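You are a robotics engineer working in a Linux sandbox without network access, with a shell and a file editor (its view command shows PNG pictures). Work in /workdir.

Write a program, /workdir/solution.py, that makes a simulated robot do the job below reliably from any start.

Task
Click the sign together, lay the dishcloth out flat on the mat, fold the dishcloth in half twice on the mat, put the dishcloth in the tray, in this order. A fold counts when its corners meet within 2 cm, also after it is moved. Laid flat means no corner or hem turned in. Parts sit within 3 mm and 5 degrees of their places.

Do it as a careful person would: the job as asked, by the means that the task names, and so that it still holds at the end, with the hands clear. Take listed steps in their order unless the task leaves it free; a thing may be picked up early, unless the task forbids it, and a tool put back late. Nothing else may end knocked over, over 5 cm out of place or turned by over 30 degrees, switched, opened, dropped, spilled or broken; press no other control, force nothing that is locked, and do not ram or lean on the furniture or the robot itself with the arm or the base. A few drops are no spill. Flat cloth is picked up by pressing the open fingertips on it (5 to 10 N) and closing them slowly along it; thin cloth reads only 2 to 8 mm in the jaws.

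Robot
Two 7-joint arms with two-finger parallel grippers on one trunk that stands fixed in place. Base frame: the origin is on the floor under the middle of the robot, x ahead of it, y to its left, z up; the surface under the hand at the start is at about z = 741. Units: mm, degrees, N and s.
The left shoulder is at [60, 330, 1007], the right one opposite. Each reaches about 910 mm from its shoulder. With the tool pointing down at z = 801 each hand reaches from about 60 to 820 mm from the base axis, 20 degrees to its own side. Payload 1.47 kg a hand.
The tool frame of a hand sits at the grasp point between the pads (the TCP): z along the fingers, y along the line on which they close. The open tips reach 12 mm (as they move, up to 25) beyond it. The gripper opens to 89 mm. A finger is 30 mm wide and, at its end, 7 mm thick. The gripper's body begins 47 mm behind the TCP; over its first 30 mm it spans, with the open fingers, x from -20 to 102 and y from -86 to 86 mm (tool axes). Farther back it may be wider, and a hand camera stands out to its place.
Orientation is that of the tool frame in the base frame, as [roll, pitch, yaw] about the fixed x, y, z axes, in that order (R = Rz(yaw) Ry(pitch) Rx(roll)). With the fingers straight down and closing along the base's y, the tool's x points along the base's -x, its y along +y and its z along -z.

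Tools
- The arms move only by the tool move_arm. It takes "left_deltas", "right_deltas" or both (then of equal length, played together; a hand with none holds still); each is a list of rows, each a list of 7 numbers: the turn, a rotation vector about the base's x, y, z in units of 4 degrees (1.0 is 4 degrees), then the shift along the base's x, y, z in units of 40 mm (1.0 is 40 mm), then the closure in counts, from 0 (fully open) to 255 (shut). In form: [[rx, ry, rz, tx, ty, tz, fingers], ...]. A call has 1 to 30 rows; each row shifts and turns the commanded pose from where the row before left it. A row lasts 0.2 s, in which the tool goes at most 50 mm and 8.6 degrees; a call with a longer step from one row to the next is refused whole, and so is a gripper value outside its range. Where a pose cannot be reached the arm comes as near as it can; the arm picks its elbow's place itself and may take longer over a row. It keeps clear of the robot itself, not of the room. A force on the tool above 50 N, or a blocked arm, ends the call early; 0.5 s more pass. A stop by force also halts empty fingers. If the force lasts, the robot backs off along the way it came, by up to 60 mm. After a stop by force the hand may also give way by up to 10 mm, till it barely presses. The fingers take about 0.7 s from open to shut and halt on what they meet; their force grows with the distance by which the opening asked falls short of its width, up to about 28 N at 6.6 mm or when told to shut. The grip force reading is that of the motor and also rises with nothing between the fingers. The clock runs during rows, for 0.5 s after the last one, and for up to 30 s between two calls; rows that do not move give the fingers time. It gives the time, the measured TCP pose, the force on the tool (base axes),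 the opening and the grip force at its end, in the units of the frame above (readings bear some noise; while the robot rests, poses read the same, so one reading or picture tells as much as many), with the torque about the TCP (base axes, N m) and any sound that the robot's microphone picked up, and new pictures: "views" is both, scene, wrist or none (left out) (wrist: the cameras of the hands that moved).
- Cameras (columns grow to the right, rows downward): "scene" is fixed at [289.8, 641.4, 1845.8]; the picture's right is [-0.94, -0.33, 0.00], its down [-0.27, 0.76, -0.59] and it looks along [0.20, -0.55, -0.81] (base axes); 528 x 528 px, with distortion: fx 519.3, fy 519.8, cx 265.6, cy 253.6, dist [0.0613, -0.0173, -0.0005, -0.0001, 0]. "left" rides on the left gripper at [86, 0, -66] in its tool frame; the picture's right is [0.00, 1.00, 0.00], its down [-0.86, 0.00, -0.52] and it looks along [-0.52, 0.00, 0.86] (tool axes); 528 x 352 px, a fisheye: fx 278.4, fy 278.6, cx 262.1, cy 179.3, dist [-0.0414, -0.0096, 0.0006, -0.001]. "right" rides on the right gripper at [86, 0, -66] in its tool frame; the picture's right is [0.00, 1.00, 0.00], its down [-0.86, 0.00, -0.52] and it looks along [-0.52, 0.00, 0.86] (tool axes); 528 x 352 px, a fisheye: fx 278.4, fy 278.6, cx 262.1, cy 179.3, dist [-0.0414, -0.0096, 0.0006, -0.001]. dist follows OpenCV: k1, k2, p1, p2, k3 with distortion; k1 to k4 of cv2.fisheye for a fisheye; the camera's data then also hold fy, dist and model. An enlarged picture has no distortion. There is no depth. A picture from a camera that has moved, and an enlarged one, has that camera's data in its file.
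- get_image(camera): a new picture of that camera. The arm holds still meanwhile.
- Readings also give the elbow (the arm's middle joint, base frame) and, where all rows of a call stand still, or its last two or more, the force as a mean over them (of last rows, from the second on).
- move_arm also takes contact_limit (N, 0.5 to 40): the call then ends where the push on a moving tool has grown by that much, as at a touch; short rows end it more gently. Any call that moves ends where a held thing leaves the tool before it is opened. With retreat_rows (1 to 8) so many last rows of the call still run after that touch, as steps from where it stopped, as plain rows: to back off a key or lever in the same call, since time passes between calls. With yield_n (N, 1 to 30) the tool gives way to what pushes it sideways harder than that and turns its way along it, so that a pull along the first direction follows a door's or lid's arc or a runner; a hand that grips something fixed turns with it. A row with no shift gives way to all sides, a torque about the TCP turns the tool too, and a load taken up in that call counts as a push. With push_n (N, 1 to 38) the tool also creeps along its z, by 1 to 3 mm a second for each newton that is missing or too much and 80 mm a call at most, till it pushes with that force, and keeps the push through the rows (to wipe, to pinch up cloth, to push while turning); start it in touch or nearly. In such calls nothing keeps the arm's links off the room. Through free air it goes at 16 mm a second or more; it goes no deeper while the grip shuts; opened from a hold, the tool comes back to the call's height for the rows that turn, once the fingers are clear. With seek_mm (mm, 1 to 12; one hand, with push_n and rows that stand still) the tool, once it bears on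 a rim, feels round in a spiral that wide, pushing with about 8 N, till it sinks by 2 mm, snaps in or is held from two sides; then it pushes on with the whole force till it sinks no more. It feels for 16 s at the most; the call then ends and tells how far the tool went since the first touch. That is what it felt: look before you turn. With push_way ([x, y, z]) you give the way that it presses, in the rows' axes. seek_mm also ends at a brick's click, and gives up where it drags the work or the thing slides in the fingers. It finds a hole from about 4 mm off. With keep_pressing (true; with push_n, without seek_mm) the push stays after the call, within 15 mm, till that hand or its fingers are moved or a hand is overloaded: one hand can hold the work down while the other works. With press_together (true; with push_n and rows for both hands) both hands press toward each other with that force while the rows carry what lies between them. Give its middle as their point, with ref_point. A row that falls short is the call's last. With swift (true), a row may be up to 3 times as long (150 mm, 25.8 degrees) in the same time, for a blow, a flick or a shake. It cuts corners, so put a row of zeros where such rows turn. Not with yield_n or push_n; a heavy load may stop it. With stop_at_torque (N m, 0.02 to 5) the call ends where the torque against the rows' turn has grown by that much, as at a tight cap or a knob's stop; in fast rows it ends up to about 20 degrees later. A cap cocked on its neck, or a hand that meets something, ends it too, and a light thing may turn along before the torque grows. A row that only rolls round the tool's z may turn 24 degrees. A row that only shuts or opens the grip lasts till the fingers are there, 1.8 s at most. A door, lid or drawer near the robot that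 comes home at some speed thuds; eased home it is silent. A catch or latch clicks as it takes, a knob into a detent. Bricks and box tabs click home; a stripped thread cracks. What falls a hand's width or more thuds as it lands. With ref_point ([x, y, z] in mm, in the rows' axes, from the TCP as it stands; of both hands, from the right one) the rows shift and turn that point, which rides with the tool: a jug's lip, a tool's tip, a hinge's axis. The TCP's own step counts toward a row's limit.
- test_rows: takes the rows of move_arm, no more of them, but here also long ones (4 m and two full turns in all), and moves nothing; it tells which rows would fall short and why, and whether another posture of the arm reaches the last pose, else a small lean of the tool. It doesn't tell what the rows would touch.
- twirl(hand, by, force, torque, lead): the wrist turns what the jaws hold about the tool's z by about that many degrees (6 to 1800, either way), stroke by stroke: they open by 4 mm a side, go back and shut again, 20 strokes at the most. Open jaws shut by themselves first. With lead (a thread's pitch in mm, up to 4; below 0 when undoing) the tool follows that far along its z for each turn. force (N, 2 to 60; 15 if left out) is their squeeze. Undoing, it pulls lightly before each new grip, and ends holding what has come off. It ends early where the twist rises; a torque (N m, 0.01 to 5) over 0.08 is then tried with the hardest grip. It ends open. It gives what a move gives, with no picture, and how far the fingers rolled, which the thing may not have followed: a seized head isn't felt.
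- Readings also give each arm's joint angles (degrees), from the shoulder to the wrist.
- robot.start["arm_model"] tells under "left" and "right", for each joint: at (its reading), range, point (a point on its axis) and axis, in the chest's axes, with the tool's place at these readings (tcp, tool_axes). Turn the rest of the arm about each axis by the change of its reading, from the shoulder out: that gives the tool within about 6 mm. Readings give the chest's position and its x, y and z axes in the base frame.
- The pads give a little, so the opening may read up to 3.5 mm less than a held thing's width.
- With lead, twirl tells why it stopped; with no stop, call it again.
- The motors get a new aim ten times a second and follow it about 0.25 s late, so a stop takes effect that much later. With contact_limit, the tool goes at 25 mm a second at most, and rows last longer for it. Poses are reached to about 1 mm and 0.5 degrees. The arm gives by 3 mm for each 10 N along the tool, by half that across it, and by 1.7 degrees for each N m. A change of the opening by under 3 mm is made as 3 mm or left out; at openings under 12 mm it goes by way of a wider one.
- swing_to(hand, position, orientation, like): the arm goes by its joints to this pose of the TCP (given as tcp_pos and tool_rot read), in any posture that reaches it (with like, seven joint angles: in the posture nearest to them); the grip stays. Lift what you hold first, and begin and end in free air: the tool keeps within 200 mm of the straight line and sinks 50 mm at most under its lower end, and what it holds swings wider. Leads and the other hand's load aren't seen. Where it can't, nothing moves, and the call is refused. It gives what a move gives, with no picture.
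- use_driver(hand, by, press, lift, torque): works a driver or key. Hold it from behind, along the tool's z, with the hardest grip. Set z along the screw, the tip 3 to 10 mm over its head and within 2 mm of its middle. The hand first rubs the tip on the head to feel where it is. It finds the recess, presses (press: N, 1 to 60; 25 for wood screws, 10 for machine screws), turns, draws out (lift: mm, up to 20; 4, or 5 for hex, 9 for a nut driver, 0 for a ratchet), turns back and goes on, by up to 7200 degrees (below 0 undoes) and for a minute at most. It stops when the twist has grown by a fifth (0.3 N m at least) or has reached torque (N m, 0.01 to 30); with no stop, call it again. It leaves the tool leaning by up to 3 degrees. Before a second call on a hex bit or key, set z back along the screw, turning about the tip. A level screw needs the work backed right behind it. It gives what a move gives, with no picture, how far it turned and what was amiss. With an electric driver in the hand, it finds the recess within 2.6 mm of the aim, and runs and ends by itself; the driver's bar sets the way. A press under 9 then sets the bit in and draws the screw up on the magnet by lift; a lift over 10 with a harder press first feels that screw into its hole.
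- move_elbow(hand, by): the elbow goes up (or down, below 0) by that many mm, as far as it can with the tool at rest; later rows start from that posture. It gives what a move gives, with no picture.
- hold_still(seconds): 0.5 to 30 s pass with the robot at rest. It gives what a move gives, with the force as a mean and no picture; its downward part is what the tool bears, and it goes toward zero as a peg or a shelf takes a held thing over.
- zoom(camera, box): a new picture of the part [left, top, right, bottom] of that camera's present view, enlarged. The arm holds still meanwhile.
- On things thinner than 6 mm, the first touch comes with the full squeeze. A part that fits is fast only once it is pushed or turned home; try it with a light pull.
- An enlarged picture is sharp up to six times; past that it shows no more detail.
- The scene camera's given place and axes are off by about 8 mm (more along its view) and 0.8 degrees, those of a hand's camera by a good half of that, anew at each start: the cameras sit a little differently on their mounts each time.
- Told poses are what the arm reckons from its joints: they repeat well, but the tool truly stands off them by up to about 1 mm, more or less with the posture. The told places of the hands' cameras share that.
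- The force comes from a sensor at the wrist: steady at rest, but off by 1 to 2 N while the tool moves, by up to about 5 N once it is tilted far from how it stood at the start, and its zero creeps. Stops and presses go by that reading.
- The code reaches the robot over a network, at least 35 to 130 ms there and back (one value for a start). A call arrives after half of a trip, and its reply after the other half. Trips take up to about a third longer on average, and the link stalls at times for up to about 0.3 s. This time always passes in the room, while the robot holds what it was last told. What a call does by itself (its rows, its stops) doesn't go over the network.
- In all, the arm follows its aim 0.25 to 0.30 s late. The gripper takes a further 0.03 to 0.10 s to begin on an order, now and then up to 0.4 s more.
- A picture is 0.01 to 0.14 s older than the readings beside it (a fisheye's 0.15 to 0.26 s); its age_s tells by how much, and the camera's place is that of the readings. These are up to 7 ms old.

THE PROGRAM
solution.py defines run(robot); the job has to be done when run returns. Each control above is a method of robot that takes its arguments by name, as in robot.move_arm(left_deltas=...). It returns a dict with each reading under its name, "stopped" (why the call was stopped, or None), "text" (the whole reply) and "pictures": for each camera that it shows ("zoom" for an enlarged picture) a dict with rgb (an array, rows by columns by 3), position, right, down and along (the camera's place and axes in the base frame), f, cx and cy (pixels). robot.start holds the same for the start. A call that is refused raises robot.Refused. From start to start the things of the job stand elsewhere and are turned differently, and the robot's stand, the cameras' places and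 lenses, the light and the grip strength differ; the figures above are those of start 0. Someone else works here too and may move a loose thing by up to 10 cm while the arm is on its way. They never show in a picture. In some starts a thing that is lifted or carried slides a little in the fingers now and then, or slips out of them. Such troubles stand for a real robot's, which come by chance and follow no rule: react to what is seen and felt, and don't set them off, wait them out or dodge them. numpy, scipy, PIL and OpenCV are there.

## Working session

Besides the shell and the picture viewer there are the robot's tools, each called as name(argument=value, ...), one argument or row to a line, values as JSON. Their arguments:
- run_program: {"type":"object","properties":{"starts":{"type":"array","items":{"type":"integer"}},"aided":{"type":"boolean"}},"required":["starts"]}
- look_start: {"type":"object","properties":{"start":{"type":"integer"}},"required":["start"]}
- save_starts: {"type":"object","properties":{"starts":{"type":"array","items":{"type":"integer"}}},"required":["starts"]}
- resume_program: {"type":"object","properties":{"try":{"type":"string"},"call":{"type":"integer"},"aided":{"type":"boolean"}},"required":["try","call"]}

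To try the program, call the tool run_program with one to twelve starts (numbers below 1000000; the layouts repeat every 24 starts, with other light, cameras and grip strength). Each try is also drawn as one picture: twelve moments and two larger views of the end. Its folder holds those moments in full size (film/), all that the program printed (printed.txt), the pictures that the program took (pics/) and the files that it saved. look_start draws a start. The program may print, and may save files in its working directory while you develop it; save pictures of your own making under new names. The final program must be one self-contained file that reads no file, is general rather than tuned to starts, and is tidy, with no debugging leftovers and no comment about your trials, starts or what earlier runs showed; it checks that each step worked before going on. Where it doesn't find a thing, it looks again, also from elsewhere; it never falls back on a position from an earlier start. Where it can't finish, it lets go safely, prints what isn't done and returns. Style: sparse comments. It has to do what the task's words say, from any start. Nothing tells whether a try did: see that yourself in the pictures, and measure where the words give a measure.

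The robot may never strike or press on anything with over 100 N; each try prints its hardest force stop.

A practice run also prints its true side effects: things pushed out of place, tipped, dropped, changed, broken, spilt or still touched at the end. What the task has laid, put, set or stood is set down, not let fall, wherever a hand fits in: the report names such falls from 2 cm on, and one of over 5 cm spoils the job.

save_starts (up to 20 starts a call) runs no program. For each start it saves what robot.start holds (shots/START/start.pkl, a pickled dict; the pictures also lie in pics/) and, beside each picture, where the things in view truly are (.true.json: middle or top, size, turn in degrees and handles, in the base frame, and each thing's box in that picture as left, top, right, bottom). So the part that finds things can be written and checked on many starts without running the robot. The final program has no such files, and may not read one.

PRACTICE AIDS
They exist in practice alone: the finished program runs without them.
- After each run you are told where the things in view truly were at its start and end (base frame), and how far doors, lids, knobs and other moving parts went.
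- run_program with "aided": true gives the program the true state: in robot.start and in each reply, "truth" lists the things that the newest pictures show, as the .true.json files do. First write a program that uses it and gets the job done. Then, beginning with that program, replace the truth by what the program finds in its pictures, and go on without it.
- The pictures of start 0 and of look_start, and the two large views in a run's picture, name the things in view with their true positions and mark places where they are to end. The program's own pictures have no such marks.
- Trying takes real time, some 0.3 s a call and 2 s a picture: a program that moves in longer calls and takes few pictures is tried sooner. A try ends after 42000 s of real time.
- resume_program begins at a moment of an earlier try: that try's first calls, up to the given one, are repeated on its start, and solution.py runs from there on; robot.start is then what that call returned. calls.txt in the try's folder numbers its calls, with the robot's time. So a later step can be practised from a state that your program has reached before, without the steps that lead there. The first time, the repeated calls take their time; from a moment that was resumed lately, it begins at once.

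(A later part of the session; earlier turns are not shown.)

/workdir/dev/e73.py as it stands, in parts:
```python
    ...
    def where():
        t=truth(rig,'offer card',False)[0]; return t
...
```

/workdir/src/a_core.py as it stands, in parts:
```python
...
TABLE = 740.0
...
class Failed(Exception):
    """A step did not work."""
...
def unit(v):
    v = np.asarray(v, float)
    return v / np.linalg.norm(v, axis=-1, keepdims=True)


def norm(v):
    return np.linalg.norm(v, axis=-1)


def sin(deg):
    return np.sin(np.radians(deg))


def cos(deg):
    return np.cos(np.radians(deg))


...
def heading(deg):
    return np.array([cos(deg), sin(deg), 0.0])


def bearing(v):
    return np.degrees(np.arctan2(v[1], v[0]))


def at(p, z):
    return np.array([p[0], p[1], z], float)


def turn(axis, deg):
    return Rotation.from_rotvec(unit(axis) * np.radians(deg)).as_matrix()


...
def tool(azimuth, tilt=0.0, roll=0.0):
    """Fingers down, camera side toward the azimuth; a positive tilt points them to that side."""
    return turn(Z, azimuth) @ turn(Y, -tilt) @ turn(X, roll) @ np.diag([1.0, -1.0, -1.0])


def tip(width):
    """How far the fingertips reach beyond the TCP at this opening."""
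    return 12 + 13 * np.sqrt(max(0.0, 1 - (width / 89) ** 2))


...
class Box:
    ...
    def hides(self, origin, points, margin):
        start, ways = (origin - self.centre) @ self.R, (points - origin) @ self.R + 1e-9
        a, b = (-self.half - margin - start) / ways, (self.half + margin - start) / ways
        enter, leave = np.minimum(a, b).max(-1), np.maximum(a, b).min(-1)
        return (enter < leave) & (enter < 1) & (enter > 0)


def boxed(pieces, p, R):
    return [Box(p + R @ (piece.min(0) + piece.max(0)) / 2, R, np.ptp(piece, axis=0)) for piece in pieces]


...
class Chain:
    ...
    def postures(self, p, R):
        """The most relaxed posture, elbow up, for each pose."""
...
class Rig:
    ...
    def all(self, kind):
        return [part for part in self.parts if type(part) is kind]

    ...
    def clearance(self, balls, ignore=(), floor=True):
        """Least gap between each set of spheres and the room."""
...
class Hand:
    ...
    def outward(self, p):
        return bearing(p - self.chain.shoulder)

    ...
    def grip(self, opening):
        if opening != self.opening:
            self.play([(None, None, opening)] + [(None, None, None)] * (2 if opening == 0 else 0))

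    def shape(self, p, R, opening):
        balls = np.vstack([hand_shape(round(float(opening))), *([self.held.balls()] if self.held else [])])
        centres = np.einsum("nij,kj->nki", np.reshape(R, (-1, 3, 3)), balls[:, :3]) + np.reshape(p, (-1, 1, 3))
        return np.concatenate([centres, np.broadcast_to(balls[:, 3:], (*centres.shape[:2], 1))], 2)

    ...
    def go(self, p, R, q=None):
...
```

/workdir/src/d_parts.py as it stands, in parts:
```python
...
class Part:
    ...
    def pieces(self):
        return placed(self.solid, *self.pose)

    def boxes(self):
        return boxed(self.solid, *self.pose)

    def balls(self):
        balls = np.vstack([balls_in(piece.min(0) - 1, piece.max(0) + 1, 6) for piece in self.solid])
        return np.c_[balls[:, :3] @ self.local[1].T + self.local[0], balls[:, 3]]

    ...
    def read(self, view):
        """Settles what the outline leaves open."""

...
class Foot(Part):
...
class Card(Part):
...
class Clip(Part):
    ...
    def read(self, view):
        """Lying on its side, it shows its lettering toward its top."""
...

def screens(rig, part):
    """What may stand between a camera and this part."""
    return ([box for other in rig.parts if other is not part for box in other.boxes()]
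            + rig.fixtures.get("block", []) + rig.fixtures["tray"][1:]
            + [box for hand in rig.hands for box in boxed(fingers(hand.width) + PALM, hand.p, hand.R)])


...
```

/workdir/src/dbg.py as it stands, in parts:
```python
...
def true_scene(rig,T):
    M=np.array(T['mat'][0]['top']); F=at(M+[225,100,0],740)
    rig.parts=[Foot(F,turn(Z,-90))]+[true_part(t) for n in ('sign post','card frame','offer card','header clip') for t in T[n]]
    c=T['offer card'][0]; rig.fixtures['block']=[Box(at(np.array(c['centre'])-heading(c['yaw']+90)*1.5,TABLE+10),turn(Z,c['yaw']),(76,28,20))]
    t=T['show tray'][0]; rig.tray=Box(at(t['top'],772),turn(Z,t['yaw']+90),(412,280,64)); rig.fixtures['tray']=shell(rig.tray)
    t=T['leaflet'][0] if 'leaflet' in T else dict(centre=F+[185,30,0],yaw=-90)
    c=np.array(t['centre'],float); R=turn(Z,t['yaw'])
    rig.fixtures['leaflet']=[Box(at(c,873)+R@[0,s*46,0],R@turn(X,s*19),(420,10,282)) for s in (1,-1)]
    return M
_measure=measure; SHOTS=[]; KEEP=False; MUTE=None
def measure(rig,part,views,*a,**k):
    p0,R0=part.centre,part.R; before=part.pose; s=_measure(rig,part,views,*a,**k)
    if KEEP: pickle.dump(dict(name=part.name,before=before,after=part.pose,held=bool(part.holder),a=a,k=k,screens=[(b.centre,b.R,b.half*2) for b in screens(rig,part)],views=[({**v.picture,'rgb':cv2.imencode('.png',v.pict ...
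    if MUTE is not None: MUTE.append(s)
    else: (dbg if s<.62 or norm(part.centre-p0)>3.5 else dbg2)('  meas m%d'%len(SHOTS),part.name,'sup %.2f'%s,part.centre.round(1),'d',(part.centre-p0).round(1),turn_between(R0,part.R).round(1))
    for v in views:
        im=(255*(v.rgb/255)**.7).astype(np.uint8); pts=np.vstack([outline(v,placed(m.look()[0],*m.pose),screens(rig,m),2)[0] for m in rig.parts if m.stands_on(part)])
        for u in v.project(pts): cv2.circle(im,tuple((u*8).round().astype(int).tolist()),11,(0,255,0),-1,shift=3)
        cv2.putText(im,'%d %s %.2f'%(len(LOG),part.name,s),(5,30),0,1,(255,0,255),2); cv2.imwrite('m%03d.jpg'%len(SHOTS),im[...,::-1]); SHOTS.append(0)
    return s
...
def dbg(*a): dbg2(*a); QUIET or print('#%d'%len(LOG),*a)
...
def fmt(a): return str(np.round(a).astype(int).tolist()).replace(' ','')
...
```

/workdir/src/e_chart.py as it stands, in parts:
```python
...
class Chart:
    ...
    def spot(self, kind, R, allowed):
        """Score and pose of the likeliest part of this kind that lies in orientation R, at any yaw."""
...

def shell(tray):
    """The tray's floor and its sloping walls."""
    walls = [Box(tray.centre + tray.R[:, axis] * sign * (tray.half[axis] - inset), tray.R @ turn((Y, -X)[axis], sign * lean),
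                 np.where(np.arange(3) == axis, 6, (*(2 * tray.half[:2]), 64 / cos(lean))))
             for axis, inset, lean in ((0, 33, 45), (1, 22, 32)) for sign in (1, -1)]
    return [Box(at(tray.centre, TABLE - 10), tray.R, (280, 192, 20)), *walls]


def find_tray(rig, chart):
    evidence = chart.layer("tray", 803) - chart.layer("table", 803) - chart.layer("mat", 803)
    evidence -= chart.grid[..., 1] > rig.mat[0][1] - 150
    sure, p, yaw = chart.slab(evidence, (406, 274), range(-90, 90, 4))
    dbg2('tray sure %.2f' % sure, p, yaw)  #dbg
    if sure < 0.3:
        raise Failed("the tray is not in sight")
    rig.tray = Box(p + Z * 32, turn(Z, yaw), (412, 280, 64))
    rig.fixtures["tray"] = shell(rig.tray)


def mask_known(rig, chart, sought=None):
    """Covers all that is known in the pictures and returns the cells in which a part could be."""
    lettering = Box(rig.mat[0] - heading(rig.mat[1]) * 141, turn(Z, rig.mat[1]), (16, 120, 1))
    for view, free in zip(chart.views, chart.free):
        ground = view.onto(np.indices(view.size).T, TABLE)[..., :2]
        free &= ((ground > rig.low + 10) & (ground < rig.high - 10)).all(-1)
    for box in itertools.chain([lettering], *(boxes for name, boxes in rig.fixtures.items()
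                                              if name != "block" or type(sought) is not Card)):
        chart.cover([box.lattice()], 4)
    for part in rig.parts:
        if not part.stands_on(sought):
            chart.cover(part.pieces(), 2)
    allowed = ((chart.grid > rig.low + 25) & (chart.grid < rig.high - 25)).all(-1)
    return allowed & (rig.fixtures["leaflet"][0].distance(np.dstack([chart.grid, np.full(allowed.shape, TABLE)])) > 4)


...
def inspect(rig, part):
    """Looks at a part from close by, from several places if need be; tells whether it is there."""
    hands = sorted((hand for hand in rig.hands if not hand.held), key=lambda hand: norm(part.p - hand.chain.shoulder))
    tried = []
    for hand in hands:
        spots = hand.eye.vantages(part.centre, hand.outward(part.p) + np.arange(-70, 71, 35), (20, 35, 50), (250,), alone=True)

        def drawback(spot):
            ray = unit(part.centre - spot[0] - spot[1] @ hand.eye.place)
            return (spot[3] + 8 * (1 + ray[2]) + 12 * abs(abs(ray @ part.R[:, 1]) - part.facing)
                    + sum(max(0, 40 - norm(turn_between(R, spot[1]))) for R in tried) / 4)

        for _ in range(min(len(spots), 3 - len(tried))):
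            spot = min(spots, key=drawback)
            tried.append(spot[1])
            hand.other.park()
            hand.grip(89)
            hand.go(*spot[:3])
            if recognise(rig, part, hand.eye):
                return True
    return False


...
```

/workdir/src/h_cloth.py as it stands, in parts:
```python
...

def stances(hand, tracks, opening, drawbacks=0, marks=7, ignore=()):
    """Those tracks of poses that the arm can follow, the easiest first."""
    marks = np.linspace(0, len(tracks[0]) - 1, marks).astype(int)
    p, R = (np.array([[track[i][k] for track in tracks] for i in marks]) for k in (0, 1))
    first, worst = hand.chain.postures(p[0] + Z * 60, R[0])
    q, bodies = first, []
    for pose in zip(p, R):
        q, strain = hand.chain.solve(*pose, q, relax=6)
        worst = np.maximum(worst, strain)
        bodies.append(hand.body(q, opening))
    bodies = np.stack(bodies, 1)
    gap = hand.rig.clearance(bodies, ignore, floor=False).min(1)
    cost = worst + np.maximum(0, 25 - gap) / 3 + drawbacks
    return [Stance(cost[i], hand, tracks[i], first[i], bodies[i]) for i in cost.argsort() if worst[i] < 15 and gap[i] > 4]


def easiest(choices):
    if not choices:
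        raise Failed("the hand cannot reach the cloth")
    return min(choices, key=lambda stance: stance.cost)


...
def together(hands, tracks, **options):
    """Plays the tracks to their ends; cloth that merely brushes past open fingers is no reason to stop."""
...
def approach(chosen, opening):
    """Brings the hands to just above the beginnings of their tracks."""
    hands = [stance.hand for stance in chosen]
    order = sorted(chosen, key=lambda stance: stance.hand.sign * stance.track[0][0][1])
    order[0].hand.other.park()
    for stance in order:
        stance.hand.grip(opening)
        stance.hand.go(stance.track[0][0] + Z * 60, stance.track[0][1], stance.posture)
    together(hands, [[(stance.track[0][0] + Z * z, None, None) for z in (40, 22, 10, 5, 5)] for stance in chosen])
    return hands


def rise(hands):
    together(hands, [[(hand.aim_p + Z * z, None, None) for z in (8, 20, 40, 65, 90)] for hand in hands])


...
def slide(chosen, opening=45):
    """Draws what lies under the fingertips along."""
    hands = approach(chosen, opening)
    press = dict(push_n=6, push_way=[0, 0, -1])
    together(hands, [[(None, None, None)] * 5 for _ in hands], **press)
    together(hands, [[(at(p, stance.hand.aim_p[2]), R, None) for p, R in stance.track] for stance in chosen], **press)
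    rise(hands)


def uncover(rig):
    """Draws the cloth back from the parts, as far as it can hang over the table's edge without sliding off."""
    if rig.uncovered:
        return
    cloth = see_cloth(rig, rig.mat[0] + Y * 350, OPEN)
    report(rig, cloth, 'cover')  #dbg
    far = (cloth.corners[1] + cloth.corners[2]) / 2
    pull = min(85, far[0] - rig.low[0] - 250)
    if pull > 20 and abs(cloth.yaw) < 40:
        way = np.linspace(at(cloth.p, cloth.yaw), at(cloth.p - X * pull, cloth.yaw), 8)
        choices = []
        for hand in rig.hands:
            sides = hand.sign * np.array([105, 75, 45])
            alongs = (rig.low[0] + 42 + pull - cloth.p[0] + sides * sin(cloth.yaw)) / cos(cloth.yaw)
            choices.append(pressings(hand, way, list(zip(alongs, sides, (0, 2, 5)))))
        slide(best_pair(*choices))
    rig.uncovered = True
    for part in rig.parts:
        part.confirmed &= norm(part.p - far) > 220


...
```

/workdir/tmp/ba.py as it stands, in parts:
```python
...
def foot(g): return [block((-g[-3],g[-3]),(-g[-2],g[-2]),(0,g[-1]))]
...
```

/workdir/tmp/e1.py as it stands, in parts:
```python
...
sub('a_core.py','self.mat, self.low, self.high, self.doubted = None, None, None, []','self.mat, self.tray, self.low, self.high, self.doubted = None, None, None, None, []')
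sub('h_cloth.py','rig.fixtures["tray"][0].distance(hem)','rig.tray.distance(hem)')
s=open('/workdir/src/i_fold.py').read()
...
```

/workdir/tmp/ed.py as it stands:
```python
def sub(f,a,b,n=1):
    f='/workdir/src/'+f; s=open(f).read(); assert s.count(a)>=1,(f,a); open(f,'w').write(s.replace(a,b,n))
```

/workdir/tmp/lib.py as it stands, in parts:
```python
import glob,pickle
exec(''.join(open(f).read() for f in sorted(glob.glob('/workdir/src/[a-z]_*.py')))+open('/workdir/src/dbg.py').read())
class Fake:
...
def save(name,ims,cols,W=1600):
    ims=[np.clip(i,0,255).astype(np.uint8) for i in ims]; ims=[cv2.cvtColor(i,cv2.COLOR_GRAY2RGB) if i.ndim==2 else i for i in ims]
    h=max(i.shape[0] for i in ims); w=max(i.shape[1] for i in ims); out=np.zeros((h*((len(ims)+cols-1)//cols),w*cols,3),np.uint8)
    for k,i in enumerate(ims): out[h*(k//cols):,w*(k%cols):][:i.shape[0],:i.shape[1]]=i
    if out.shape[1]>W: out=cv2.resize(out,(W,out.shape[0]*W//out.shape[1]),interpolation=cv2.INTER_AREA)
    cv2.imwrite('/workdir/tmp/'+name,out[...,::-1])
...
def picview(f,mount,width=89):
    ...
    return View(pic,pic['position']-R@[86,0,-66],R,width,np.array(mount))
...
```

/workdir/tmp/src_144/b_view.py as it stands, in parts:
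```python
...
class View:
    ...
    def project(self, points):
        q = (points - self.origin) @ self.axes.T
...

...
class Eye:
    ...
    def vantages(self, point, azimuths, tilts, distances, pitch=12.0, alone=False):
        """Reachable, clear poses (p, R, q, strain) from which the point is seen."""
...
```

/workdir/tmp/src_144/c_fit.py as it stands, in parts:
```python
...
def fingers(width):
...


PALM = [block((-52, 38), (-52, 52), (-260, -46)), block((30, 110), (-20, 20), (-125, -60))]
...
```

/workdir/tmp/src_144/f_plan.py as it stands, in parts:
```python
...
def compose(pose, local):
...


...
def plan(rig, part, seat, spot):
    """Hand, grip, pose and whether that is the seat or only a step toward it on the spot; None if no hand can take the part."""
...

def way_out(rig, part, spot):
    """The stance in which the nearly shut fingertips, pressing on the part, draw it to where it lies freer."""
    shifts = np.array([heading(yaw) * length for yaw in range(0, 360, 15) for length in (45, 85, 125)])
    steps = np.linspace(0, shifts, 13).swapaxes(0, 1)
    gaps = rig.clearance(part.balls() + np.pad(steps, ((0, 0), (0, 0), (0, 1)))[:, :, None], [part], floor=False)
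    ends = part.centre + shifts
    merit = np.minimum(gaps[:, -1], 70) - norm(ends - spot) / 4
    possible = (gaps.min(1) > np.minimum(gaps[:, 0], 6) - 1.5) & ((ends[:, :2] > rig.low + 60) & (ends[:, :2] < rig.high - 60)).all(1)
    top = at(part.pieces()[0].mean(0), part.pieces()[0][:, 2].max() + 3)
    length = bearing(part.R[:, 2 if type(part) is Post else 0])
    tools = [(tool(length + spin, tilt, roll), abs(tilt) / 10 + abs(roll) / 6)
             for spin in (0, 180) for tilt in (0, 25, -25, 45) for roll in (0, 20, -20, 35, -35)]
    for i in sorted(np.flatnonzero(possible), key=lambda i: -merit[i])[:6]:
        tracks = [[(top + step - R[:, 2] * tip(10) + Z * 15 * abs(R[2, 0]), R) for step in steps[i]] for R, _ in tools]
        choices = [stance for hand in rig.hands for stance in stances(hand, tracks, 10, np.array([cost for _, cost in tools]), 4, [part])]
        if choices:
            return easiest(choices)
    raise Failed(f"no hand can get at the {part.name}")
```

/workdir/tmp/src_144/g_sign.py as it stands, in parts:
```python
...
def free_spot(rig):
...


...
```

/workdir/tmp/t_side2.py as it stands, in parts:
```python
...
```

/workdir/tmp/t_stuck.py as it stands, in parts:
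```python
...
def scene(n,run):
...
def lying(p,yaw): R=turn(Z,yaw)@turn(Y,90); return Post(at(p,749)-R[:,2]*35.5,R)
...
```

```bash
cd /workdir/tmp && cat > e2.py <<'E'
from ed import sub
s=open('/workdir/src/e_chart.py').read()
a=s.index('def shell(tray)'); b=s.index('def find_tray')
s=s[:a]+'''def walls(tray):
    return [Box(tray.centre + tray.R[:, axis] * sign * (tray.half[axis] - inset), tray.R @ turn((Y, -X)[axis], sign * lean),
                np.where(np.arange(3) == axis, 6, (*(2 * tray.half[:2]), 64 / cos(lean))))
            for axis, inset, lean in ((0, 33, 45), (1, 22, 32)) for sign in (1, -1)]


'''+s[b:]
s=s.replace('shell(rig.tray)','walls(rig.tray)')
s=s.replace('''    lettering = Box(rig.mat[0] - heading(rig.mat[1]) * 141, turn(Z, rig.mat[1]), (16, 120, 1))
''','''    lettering = Box(rig.mat[0] - heading(rig.mat[1]) * 141, turn(Z, rig.mat[1]), (16, 120, 1))
    floor = Box(at(rig.tray.centre, TABLE), rig.tray.R, (290, 200, 1))
''')
s=s.replace('''itertools.chain([lettering], *(boxes for name, boxes in rig.fixtures.items()
                                              if name''','''itertools.chain([lettering, floor], *(boxes for name, boxes in rig.fixtures.items()
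                                                     if name''')
s=s.replace('''        spots = hand.eye.vantages(part.centre, hand.outward(part.p) + np.arange(-70, 71, 35), (20, 35, 50), (250,), alone=True)

        def drawback(spot):
            ray = unit(part.centre - spot[0] - spot[1] @ hand.eye.place)
            return (spot[3] + 8 * (1 + ray[2]) + 12 * abs(abs(ray @ part.R[:, 1]) - part.facing)
''','''        spots = hand.eye.vantages(part.centre, hand.outward(part.p) + np.arange(-70, 71, 35), (20, 35, 50, 65), (250,), alone=True)

        def drawback(spot):
            camera = spot[0] + spot[1] @ hand.eye.place
            ray = unit(part.centre - camera)
            hidden = np.any([box.hides(camera, part.pieces()[0], 4) for box in neighbours(rig, part)], 0).mean()
            return (spot[3] + 8 * (1 + ray[2]) + 12 * abs(abs(ray @ part.R[:, 1]) - part.facing) + 15 * hidden
''')
open('/workdir/src/e_chart.py','w').write(s)
s=open('/workdir/src/d_parts.py').read()
a=s.index('def screens('); b=s.index('def measure(')
s=s[:a]+'''def neighbours(rig, part):
    return [box for other in rig.parts if other is not part for box in other.boxes()] + rig.fixtures.get("block", []) + rig.fixtures["tray"]


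def screens(rig, part):
    """What may stand between a camera and this part."""
    return neighbours(rig, part) + [box for hand in rig.hands for box in boxed(fingers(hand.width) + PALM, hand.p, hand.R)]


'''+s[b:]
open('/workdir/src/d_parts.py','w').write(s)
s=open('/workdir/src/dbg.py').read().replace('shell(','walls(')
open('/workdir/src/dbg.py','w').write(s)
s=open('/workdir/src/f_plan.py').read()
a=s.index('def way_out(')
s=s[:a]+'''def pressing_poses(hand, part):
    """Places, orientations and drawbacks with which the nearly shut fingertips can come to bear on the part."""
    body, length, poses = part.pieces()[0], bearing(part.R[:, 2 if type(part) is Post else 0]), []
    for along, spin, tilt, roll in itertools.product((0, 20, -20), (0, 180), (0, 25, -25, 45, -45), (0, 20, -20, 35, -35, 50, -50)):
        R = tool(length + spin, tilt, roll)
        tips = at(body.mean(0), body[:, 2].max()) + heading(length) * along + (R[:, 0] * np.sign(R[2, 0]) * 15 if tilt else 0)
        tips = tips + turn(Z, length + spin) @ (0, -7 * sin(roll), -4 * abs(sin(roll)))
        poses.append((tips - R[:, 2] * tip(10), R, abs(along) / 10 + abs(tilt) / 10 + abs(roll) / 6))
    p, R, cost = map(np.array, zip(*poses))
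    gaps = [hand.rig.clearance(hand.shape(p + lead(R) * back, R, 10), [part], floor=False) for back in (0, 20, 40, 60)]
    usable = (np.min(gaps, 0) > 1) & (hand.chain.postures(p, R)[1] < 15)
    return p[usable], R[usable], cost[usable]


def way_out(rig, part, spot):
    """The stance in which the fingertips draw the part to where it lies freer."""
    shifts = np.array([heading(yaw) * length for yaw in range(0, 360, 10) for length in (45, 85, 125)])
    steps = np.linspace(0, shifts, 13).swapaxes(0, 1)
    gaps = rig.clearance(part.balls() + np.pad(steps, ((0, 0), (0, 0), (0, 1)))[:, :, None], [part], floor=False)
    ends = part.centre + shifts
    merit = np.minimum(gaps[:, -1], 70) - norm(ends - spot) / 4
    possible = (gaps.min(1) > np.minimum(gaps[:, 0], 6) - 1.5) & ((ends[:, :2] > rig.low + 60) & (ends[:, :2] < rig.high - 60)).all(1)
    starts = {hand: pressing_poses(hand, part) for hand in rig.hands}
    for i in sorted(np.flatnonzero(possible), key=lambda i: -merit[i])[:20]:
        choices = [stance for hand, (places, tools, cost) in starts.items() if len(cost)
                   for stance in stances(hand, [[(p + step, R) for step in steps[i]] for p, R in zip(places, tools)], 10, cost, 7, [part], 1)]
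        if choices:
            return easiest(choices)
    raise Failed(f"no hand can get at the {part.name}")
'''
open('/workdir/src/f_plan.py','w').write(s)
sub('h_cloth.py','''def stances(hand, tracks, opening, drawbacks=0, marks=7, ignore=()):''','''def lead(R):
    """The way back from a touch: straight up, or along the tool if that leans far."""
    return np.where(R[..., 2:, 2] < -0.9, Z, -R[..., 2])


def stances(hand, tracks, opening, drawbacks=0, marks=7, ignore=(), least=4):''')
sub('h_cloth.py','hand.chain.postures(p[0] + Z * 60, R[0])','hand.chain.postures(p[0] + lead(R[0]) * 60, R[0])')
sub('h_cloth.py','worst[i] < 15 and gap[i] > 4]','worst[i] < 15 and gap[i] > least]')
sub('h_cloth.py','''        stance.hand.grip(opening)
        stance.hand.go(stance.track[0][0] + Z * 60, stance.track[0][1], stance.posture)
    together(hands, [[(stance.track[0][0] + Z * z, None, None) for z in (40, 22, 10, 5, 5)] for stance in chosen])
    return hands


def rise(hands):
    together(hands, [[(hand.aim_p + Z * z, None, None) for z in (8, 20, 40, 65, 90)] for hand in hands])
''','''        p, R = stance.track[0]
        stance.hand.grip(opening)
        stance.hand.go(p + lead(R) * 60, R, stance.posture)
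    together(hands, [[(stance.track[0][0] + lead(stance.track[0][1]) * back, None, None) for back in (40, 22, 10, 5, 5)] for stance in chosen])
    return hands


def rise(hands, way=Z):
    together(hands, [[(hand.aim_p + way * back, None, None) for back in (8, 20, 40, 65, 90)] for hand in hands])
''')
sub('h_cloth.py','''for stance in chosen], **press)
    rise(hands)''','''for stance in chosen], **press)
    rise(hands, lead(hands[0].aim_R))''')
E
python e2.py && cat > t_out.py <<'E'
exec(open('/workdir/tmp/t_stuck.py').read().split("if __name__")[0])
import time
def tryit(rig,post):
    t=time.time(); foot=rig.all(Foot)[0]
    w=plan(rig,post,compose(foot.pose,(np.array([32,0,14.]),np.eye(3))),free_spot(rig)); print('plan',w and (w[0].side,w[3]),time.time()-t)
    for h in rig.hands: print(h.side,len(pressing_poses(h,post)[0]))
    try:
        st=way_out(rig,post,free_spot(rig)); print('way',st.hand.side,st.cost.round(1),fmt(st.track[0][0]),fmt(st.track[-1][0]-st.track[0][0]),fmt(st.track[0][1].T*100),time.time()-t)
    except Failed as e: print(e,time.time()-t)
rig=scene(132,'144'); print(rig.tray.centre,bearing(rig.tray.R[:,0]),rig.mat)
post=lying((607,-341),-3); rig.parts=[Foot(at(rig.mat[0]+(225,100,0),740),turn(Z,-90)),post]; tryit(rig,post)
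rig=scene(143,'144'); print([(b.centre.round(),bearing(b.R[:,1]).round()) for b in rig.fixtures['leaflet']])
post=lying((794,160),77); card=Card(at((754,202),748),turn(Z,-60)); rig.fixtures['block']=[Box(at((754,202),750),turn(Z,-60),(76,28,20))]
rig.parts=[Foot(at((715,50),740),turn(Z,-90)),post,card]; tryit(rig,post)
E
python t_out.py
```

```text
[ 500. -460.  772.] -2.5 (array([430., -54., 741.]), np.float64(-1.0))
plan None 0.7229642868041992
left 2
right 6
way right 16.1 [603,-316,771] [-80,96,0] [[100,-5,0],[-3,-64,77],[-4,-76,-64]] 2.4143056869506836
[(array([950.,  21., 873.]), np.float64(88.0)), (array([858.,  24., 873.]), np.float64(88.0))]
plan ('left', False) 0.7512357234954834
left 17
right 5
way left 11.6 [778,138,780] [-22,-123,0] [[-22,-97,0],[-92,21,-34],[33,-8,-94]] 2.595325231552124
```

```bash
cd /workdir/tmp && cat > e3.py <<'E'
from ed import sub
sub('f_plan.py','''        choices = [stance for hand, (places, tools, cost) in starts.items() if len(cost)
                   for stance in stances(hand, [[(p + step, R) for step in steps[i]] for p, R in zip(places, tools)], 10, cost, 7, [part], 1)]
''','''        choices = []
        for hand, (places, tools, cost) in starts.items():
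            holds = (np.abs(tools[:, 2, 1]) < 0.4) | (np.abs(tools[:, :, 1] @ unit(shifts[i])) < 0.2)
            tracks = [[(p + step, R) for step in steps[i]] for p, R in zip(places[holds], tools[holds])]
            choices += stances(hand, tracks, 10, cost[holds], 7, [part], 1) if tracks else []
''')
sub('f_plan.py','[:20]:','[:30]:')
E
python e3.py && python t_out.py && cat t_drop.py
```

```text
[ 500. -460.  772.] -2.5 (array([430., -54., 741.]), np.float64(-1.0))
plan None 0.8341755867004395
left 2
right 6
way right 16.1 [603,-316,771] [-117,43,0] [[100,-5,0],[-3,-64,77],[-4,-76,-64]] 2.864532709121704
[(array([950.,  21., 873.]), np.float64(88.0)), (array([858.,  24., 873.]), np.float64(88.0))]
plan ('left', False) 0.7831156253814697
left 17
right 5
way left 11.6 [778,138,780] [-22,-123,0] [[-22,-97,0],[-92,21,-34],[33,-8,-94]] 2.6515114307403564
exec(open('/workdir/tmp/t_side2.py').read().split("if __name__=='__main__':\n  rig")[0])
import sys,time
def load(n):
    rig=restore(Fake(n%24),'/workdir/states/%d.pkl'%n); rig.parts=rig.all(Foot); rig.fixtures.pop('sign',0); return rig
def story(rig,part,seat):
    out=[]
    for _ in range(6):
        spot=free_spot(rig); w=plan(rig,part,seat,spot)
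        if w:
            out.append(w[0].side[0]+('F' if w[3] else 'U' if w[2][1][2,2]>.8 else 'L')+'%d'%w[1].width)
            if w[3]: return out
            part.place(*w[2])
        else:
            try: s=way_out(rig,part,spot)
            except Failed: return out+['STUCK']
            d=s.track[-1][0]-s.track[0][0]; part.place(part.p+d,part.R); out.append('drag%s c%.0f'%(fmt(d[:2]),s.cost))
    return out+['LOOP']
if __name__=='__main__':
  rng=np.random.default_rng(int(sys.argv[2])); names=sorted(int(f.split('/')[-1][:-4]) for f in glob.glob('/workdir/states/*.pkl') if f.split('/')[-1][:-4].isdigit())
  for k in range(int(sys.argv[1])):
    n=rng.choice(names); rig=load(n); foot=rig.parts[0]; kind=(Post,Post,Frame,Clip)[k%4]
    while True:
        c=foot.p+rng.normal(size=3)*(60,120,0); yaw=rng.uniform(0,360)
        part=lying(c,yaw) if kind is Post else side(kind,at(c,750 if kind is Frame else 746),yaw)
        g=rig.clearance(part.balls()[None],floor=False)[0]
        if g>-2 and rig.fixtures['leaflet'][1].distance(part.centre)<rig.fixtures['leaflet'][0].distance(part.centre)-150 and (kind is not Post or g<25): break
    seat=compose(foot.pose,(np.array({Post:(32,0,14),Frame:(0,0,74),Clip:(0,0,141)}[kind],float),np.eye(3)))
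    rig.parts.append(part); t=time.time(); print(n,part.name,fmt(part.centre-foot.p),round(yaw),'gap',round(g),story(rig,part,seat),round(time.time()-t),flush=True)
```

```bash
cd /workdir/tmp && (timeout 500 python t_drop.py 60 3 > drop3.txt 2>&1 &) ; cd /workdir && rm -f tmp/a.png && cat > tmp/t_odd.py <<'E'
exec(open('/workdir/tmp/lib.py').read())
CASES={73:('clip',(787,126,746),None),76:('post',(652,-62,789),(220,223,227,232,235,239)),78:('frame',(678,250,759),(353,356,359,365,369,372)),79:('frame',(733,137,790),(360,364,367,373,376,379)),80:('frame',(660,195,786),(358,361,364,370,373,376)),92:('post',(650,14,789),(476,479,482,487,491,494))}
def pics(n,ks):
    return [picview(glob.glob('/workdir/runs/133_start%d/pics/%03d_*t.png'%(n,k))[0],np.zeros(6)) for k in ks]
if __name__=='__main__':
  ims=[]
  for n,(name,P,ks) in CASES.items():
    if not ks: continue
    for v in pics(n,ks):
        u=np.clip(v.project(np.array(P,float)).astype(int),65,v.size-65); im=v.rgb[u[1]-65:u[1]+65,u[0]-65:u[0]+65]
        ims.append(cv2.resize(255*(im/255)**.7,None,fx=2,fy=2,interpolation=cv2.INTER_CUBIC))
  save('a.png',ims,6)
E
python tmp/t_odd.py
```

```text
(no output)
```

View /workdir/tmp/a.png

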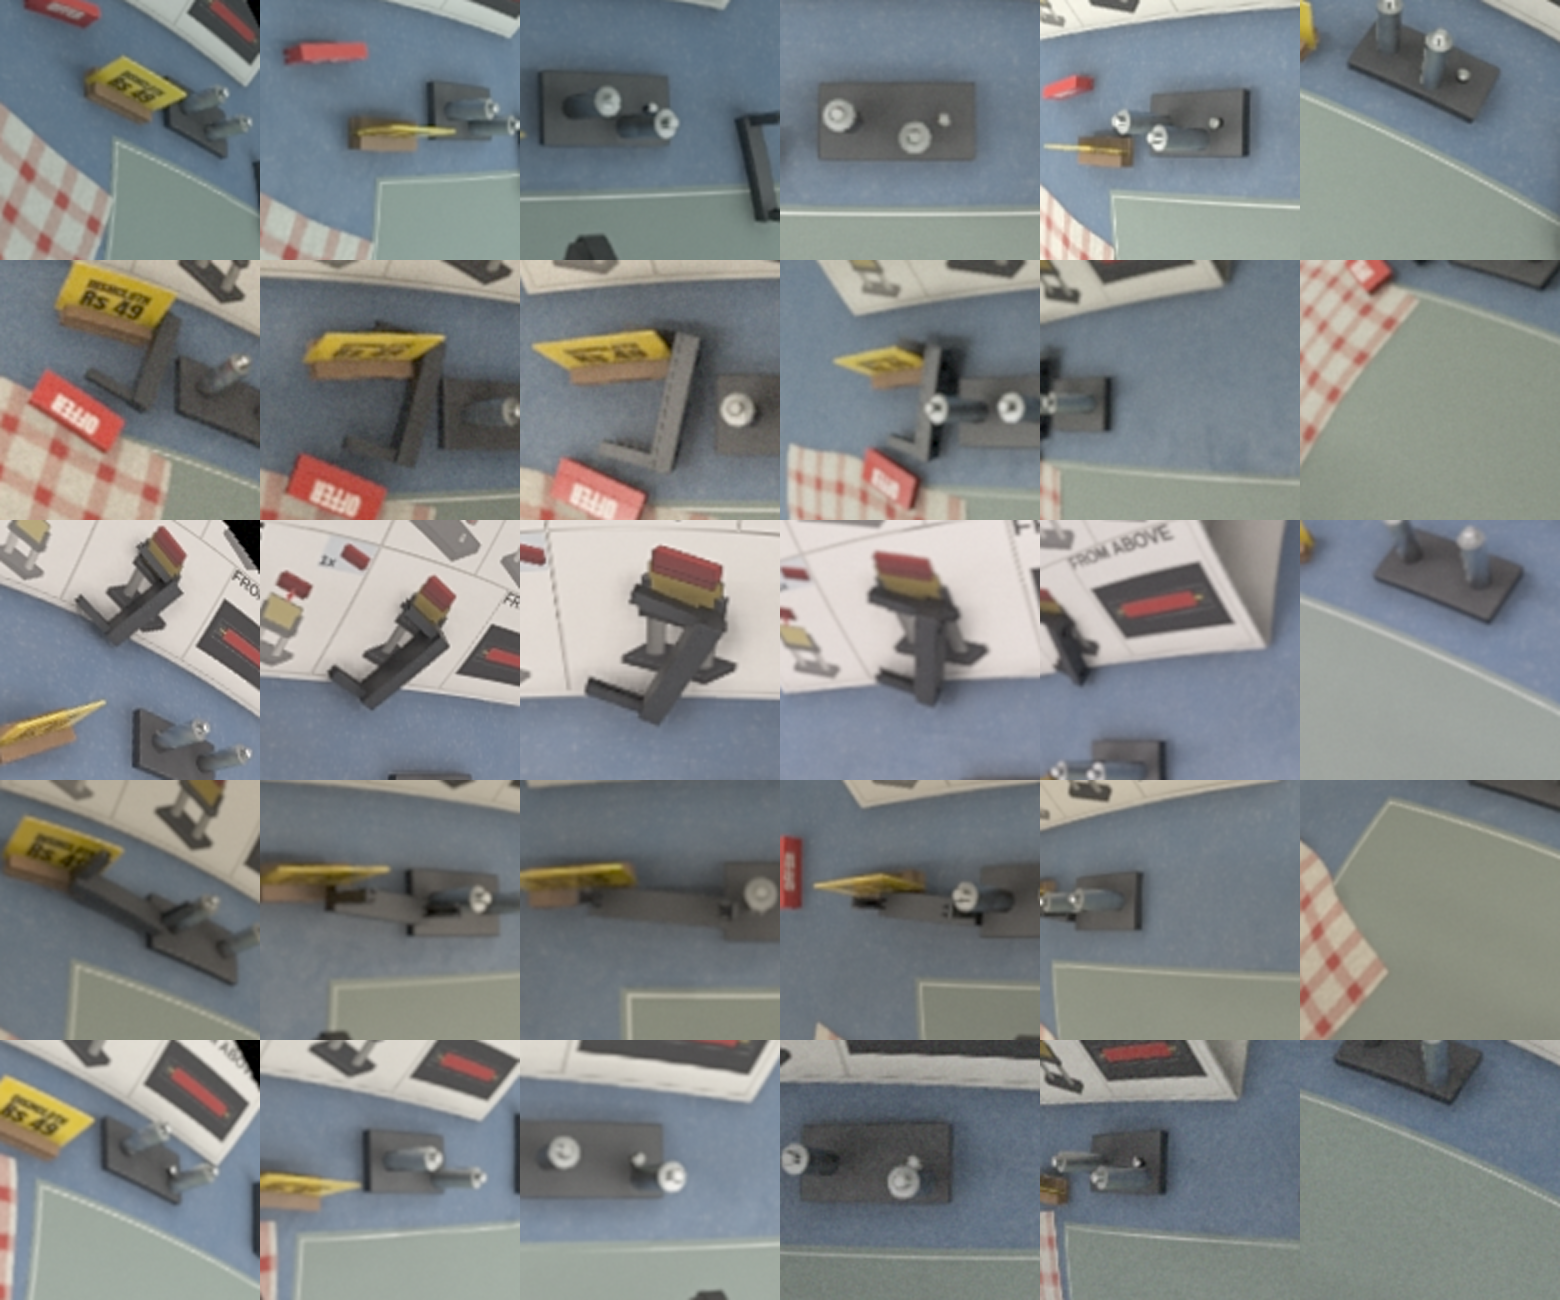

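```bash
cd /workdir && cat dev/e73.py; cat tmp/drop3.txt | tail -62; ls runs | grep -E "^14[01]_"; ls runs/141_start73/pics | grep png | tr '\n' ' '
```

```text
def run(robot):
    rig=recall(robot); del rig.fixtures['sign']
    card=rig.all(Card)[0]; spot=free_spot(rig); hand=rig.left
    for _ in range(3):
        try:
            if not inspect(rig,card): break
            hand,grip,pose,final=plan(rig,card,(spot+Z*60,turn(Z,90)),spot); pick(hand,card,grip)
            p,R=tool_for(hand,pose); hand.go(p,R); hand.move(p-Z*35,turn(Y,-30)@R); hand.grip(60); hand.play([(None,None,None)]*5); hand.move(hand.aim_p+Z*60); break
        except Failed as why:
            print(why)
            with contextlib.suppress(Failed): still_held(hand)
            back_off(rig)
    hand.held=None; rig.parts.remove(card)
    trials={77:((8,20,0),(8,28,0),(15,20,0),(4,20,0),(8,12,0),(8,20,80),(8,28,80)),
            76:((4,28,0),(8,20,0),(15,28,0),(8,28,81),(4,20,81),(8,8,0),(8,-20,0)),
            82:((8,28,0),(8,28,0),(2,28,0),(8,33,0),(8,15,0),(25,20,0),(8,-40,0))}[rig.layout]
    def where():
        t=truth(rig,'offer card',False)[0]; return t
    for push,tilt,shut in trials:
      try:
        hand.park(); rig.call('get_image',camera='scene'); t=where()
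        c=at(t['centre'],MAT); ways=[]
        for spin in (90,-90):
            R=tool(t['yaw']+spin,-tilt); p=c+heading(t['yaw']+spin)*23*np.sign(tilt)-R[:,2]*tip(88)-R[:,0]*15*np.sign(tilt)
            ways.append((hand.chain.postures(p,R)[1][0],p,R))
        _,p,R=min(ways,key=lambda w:w[0])
        hand.grip(89); hand.go(p+Z*50,R); hand.home_in(p+Z*7,R)
        hand.play([(None,None,None)]*8,push_n=push,push_way=DOWN); z0=hand.p[2]-p[2]
        hand.play([(None,None,max(w,shut)) for w in (85,81,77,73,0,0,0,0)],push_n=push,push_way=DOWN); w0=hand.width; z1=hand.p[2]-p[2]
        hand.eye.zoom(c,160)
        hand.play(hand.line(hand.aim_p+Z*25,step=4)+[(None,None,None)]*3); hand.eye.zoom(c,160); t1=where(); w1=hand.width; t2=t1
        low=hand.aim_p
        if w1>70:
            axis=R[:,1]; sgn=max((1,-1),key=lambda s:(turn(axis,s*60)@R)[2,0]*np.sign(tilt))
            hand.move(low+Z*60); hand.play(hand.line(low+Z*90,turn(axis,sgn*60)@R)+[(None,None,None)]*3); hand.eye.zoom(hand.p,160); t2=where()
            hand.play(hand.line(low+Z*60,R))
        print('push',push,'tilt',tilt,'shut',shut,'| from',t['centre'],t['yaw'],'z %.1f %.1f'%(z0,z1),'w',w0,w1,hand.width,'lift',t1['centre'],t1['tilt'],'turned',t2['centre'],t2['tilt'])
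        hand.play(hand.line(low-Z*20,step=6)); hand.grip(89); hand.move(hand.aim_p+Z*60)
      except Failed as why: print('failed',why); hand.grip(89); back_off(rig)
90 post [-14,115,9] 1 gap 1 ['lL18', 'lF18'] 2
73 post [32,232,9] 11 gap 9 ['lL18', 'lF18'] 2
77 frame [-58,-200,10] 246 gap 96 ['lU9', 'lF20'] 2
87 clip [-27,-129,5] 316 gap 42 ['lU70', 'lF12'] 1
79 post [-56,70,9] 99 gap 14 ['lF18'] 1
74 post [-47,27,8] 71 gap 2 ['lL71', 'rF18'] 3
89 frame [-98,7,9] 332 gap 17 ['lU9', 'lF20'] 2
75 clip [-122,-110,6] 347 gap 76 ['rU70', 'rF12'] 1
95 post [49,-95,9] 137 gap 11 ['lF18'] 1
85 post [-65,-23,8] 32 gap 5 ['lF18'] 1
74 frame [-56,58,9] 53 gap 17 ['lL17', 'lU9', 'rF20'] 2
75 clip [-33,-141,6] 193 gap 42 ['lU70', 'rF12'] 1
86 post [48,-66,10] 203 gap 9 ['rF18'] 0
94 post [-11,-100,9] 259 gap 8 ['rF18'] 1
82 frame [-72,134,10] 202 gap 30 ['lU9', 'lF20'] 1
72 clip [-28,-212,6] 318 gap 92 ['rU70', 'rF12'] 1
73 post [10,75,9] 175 gap 8 ['lL71', 'rF18'] 2
74 post [34,118,8] 202 gap 4 ['lL71', 'lF18'] 2
73 frame [2,100,10] 8 gap -1 ['lU9', 'lF20'] 1
75 clip [43,228,6] 138 gap 19 ['lL70', 'lU70', 'rF12'] 2
89 post [73,-220,8] 77 gap 18 ['rL18', 'lF18'] 3
82 post [56,183,9] 161 gap 2 ['lF18'] 1
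79 frame [-78,-189,10] 17 gap 95 ['rU9', 'lF20'] 1
86 clip [-58,81,7] 263 gap 15 ['rU70', 'lF12'] 1
80 post [-38,93,9] 117 gap 3 ['lF18'] 1
83 post [66,-93,9] 263 gap 16 ['rF18'] 0
77 frame [-153,-107,10] 109 gap 111 ['lU9', 'lF20'] 1
77 clip [-42,-146,6] 7 gap 72 ['rU70', 'lF12'] 1
78 post [-15,103,9] 30 gap 3 ['lF18'] 0
73 post [42,118,9] 65 gap 16 ['lL71', 'rF18'] 2
87 frame [-64,96,9] 292 gap 5 ['rU9', 'lF20'] 1
91 clip [-95,-153,5] 14 gap 85 ['rU70', 'lF12'] 1
89 post [63,-86,8] 99 gap 23 ['lF18'] 1
75 post [-84,72,9] 339 gap 23 ['rF18'] 1
75 frame [-29,-206,10] 290 gap 54 ['rU9', 'rF20'] 1
79 clip [33,-125,6] 191 gap 27 ['lU70', 'lF12'] 1
75 post [42,93,9] 172 gap 1 ['rF18'] 1
86 post [-16,-85,10] 148 gap 11 ['rF18'] 1
77 frame [-49,139,10] 5 gap 13 ['lU9', 'lF20'] 1
86 clip [-80,29,7] 175 gap 16 ['lU70', 'lF12'] 1
72 post [-48,64,9] 54 gap 12 ['lL18', 'rF18'] 3
83 post [-67,-19,9] 65 gap 20 ['lF18'] 1
80 frame [-21,-250,10] 115 gap 67 ['rL17', 'rU9', 'lF20'] 2
77 clip [-47,99,6] 27 gap 21 ['lL70', 'lU70', 'lF12'] 2
77 post [-86,-24,9] 182 gap 22 ['rF18'] 1
79 post [28,111,9] 287 gap 17 ['lF18'] 1
95 frame [-5,-101,10] 336 gap 6 ['rU9', 'lF20'] 1
73 clip [-95,-61,6] 286 gap 51 ['rU70', 'lF12'] 1
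89 post [8,190,8] 164 gap 21 ['lF18'] 1
72 post [4,195,9] 103 gap 12 ['lL71', 'rF18'] 2
72 frame [-26,-74,10] 158 gap 8 ['lU9', 'rF20'] 1
83 clip [-15,240,6] 26 gap 2 ['lU70', 'lF12'] 1
83 post [16,174,9] 150 gap 1 ['lF18'] 1
77 post [-56,-92,9] 244 gap 10 ['lF18'] 1
76 frame [3,-136,10] 74 gap 29 ['rL17', 'lU9', 'rF20'] 2
95 clip [6,-188,6] 105 gap 61 ['rL70', 'rU70', 'lF12'] 2
87 post [-46,-66,8] 133 gap 11 ['rF18'] 1
80 post [25,-115,9] 79 gap 24 ['lF18'] 1
91 frame [-132,12,9] 49 gap 53 ['lU9', 'lF20'] 1
95 clip [-38,97,6] 300 gap 6 ['lL30', 'lU70', 'lF12'] 2
140_start72
140_start76
140_start82
141_start76
141_start77
141_start82ls: cannot access 'runs/141_start73/pics': No such file or directory
```

```bash
cd /workdir && cat runs/141_start76/printed.txt | cut -c1-230; rm -f tmp/a.png; ./pk.sh 4 1500 "3:11" "*_zoom.png" runs/141_start76; cat pk.sh | head -20
```

```text
push 4 tilt 28 shut 0 | from [452.0, -195.0, 742.0] -101.0 z -1.9 0.4 w 83.5 83.5 83.5 lift [452.0, -195.0, 764.0] 90 turned [434.0, -192.0, 846.0] 41
push 8 tilt 20 shut 0 | from [457.0, -197.0, 742.0] -101.0 z -1.8 0.7 w 83.5 83.5 0.0 lift [456.0, -198.0, 760.0] 90 turned [443.0, -197.0, 842.0] 51
push 15 tilt 28 shut 0 | from [445.0, -199.0, 742.0] -132.0 z -2.0 0.6 w 83.5 83.5 83.5 lift [444.0, -198.0, 754.0] 90 turned [432.0, -190.0, 844.0] 45
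push 8 tilt 28 shut 81 | from [450.0, -206.0, 742.0] -131.0 z -1.8 0.3 w 83.5 80.5 80.5 lift [448.0, -204.0, 742.0] 90 turned [448.0, -204.0, 742.0] 90
push 4 tilt 20 shut 81 | from [449.0, -207.0, 742.0] -131.0 z -1.8 0.5 w 83.5 83.5 83.5 lift [448.0, -206.0, 764.0] 90 turned [438.0, -196.0, 837.0] 54
push 8 tilt 8 shut 0 | from [455.0, -214.0, 742.0] -130.0 z -2.0 0.5 w 83.2 83.5 0.0 lift [454.0, -213.0, 760.0] 90 turned [451.0, -212.0, 835.0] 70
push 8 tilt -20 shut 0 | from [462.0, -209.0, 742.0] -100.0 z -1.9 0.7 w 83.5 83.5 0.0 lift [462.0, -209.0, 760.0] 90 turned [453.0, -218.0, 742.0] 90
#!/bin/bash
# pk.sh cols glob... : last matching picture(s) of each run
cd /workdir; rm -f tmp/a.png; python3 - "$@" <<'P'
import sys,glob,cv2,numpy as np
exec(open('tmp/lib.py').read().split('def save')[1].split('def closeups')[0].join(['def save','']))
cols,W,sl,pat=int(sys.argv[1]),int(sys.argv[2]),sys.argv[3],sys.argv[4]; ims=[]
for d in sys.argv[5:]:
    for f in eval('sorted(glob.glob(d+"/pics/"+pat))[%s]'%sl):
        im=np.uint8(255*(cv2.imread(f)[...,::-1]/255)**.8).copy(); cv2.putText(im,d.split('start')[-1]+' '+f.split('/')[-1][:-4],(5,22),0,.7,(255,0,255),2); ims.append(im)
save('a.png',ims,cols,W)
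P
```

View /workdir/tmp/a.png

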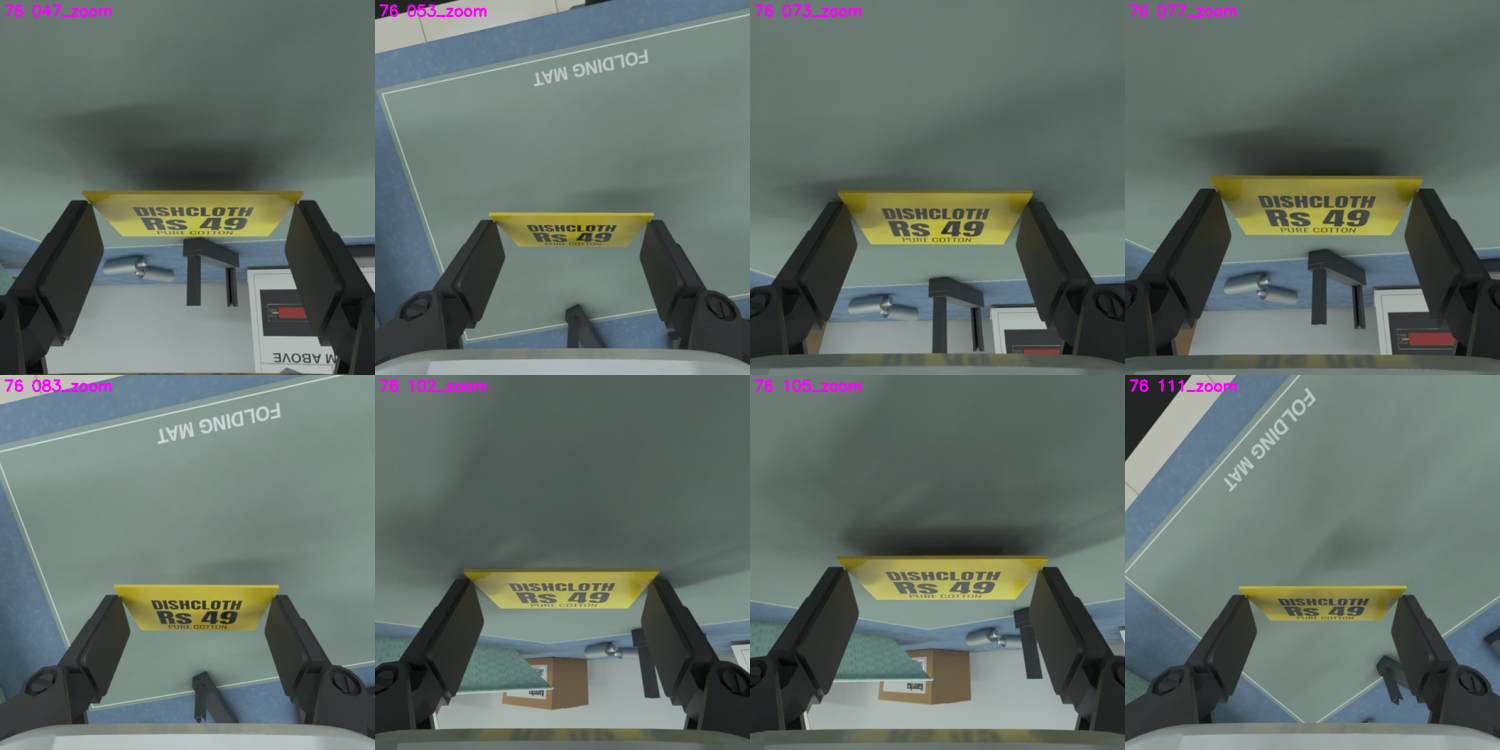

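```bash
cd /workdir && cat > tmp/t_letter.py <<'E'
exec(open('/workdir/tmp/lib.py').read())
ims=[]
d='/workdir/runs/134_start127/pics/'
fs=sorted(glob.glob(d+'*_left.png')+glob.glob(d+'*_right.png'))
P=np.array([457,195,743.])
for f in fs[-60:]:
    v=picview(f,np.zeros(6)); u=v.project(P)
    if (u>60).all() and (u<v.size-60).all() and unit(v.origin-P)[2]>.85:
        u=u.astype(int); ims.append(cv2.resize(v.rgb[u[1]-60:u[1]+60,u[0]-60:u[0]+60],None,fx=3,fy=3,interpolation=cv2.INTER_CUBIC)); print(f[-14:],end=' ')
save('a.png',ims[:4],4)
E
rm -f tmp/a.png; python tmp/t_letter.py
```

```text
s/442_left.png s/449_left.png s/453_left.png s/457_left.png s/463_left.png s/467_left.png s/471_left.png s/488_left.png s/492_left.png s/496_left.png s/518_left.png s/522_left.png s/526_left.png s/531_left.png s/536_left.png s/540_left.png s/544_left.png s/555_left.png s/559_left.png s/564_left.png s/568_left.png s/578_left.png /583_right.png s/594_left.png s/598_left.png s/602_left.png s/606_left.png s/610_left.png s/614_left.png s/619_left.png s/623_left.png s/626_left.png s/640_left.png s/644_left.png s/648_left.png s/653_left.png s/657_left.png s/677_left.png s/681_left.png s/685_left.png s/689_left.png 
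```

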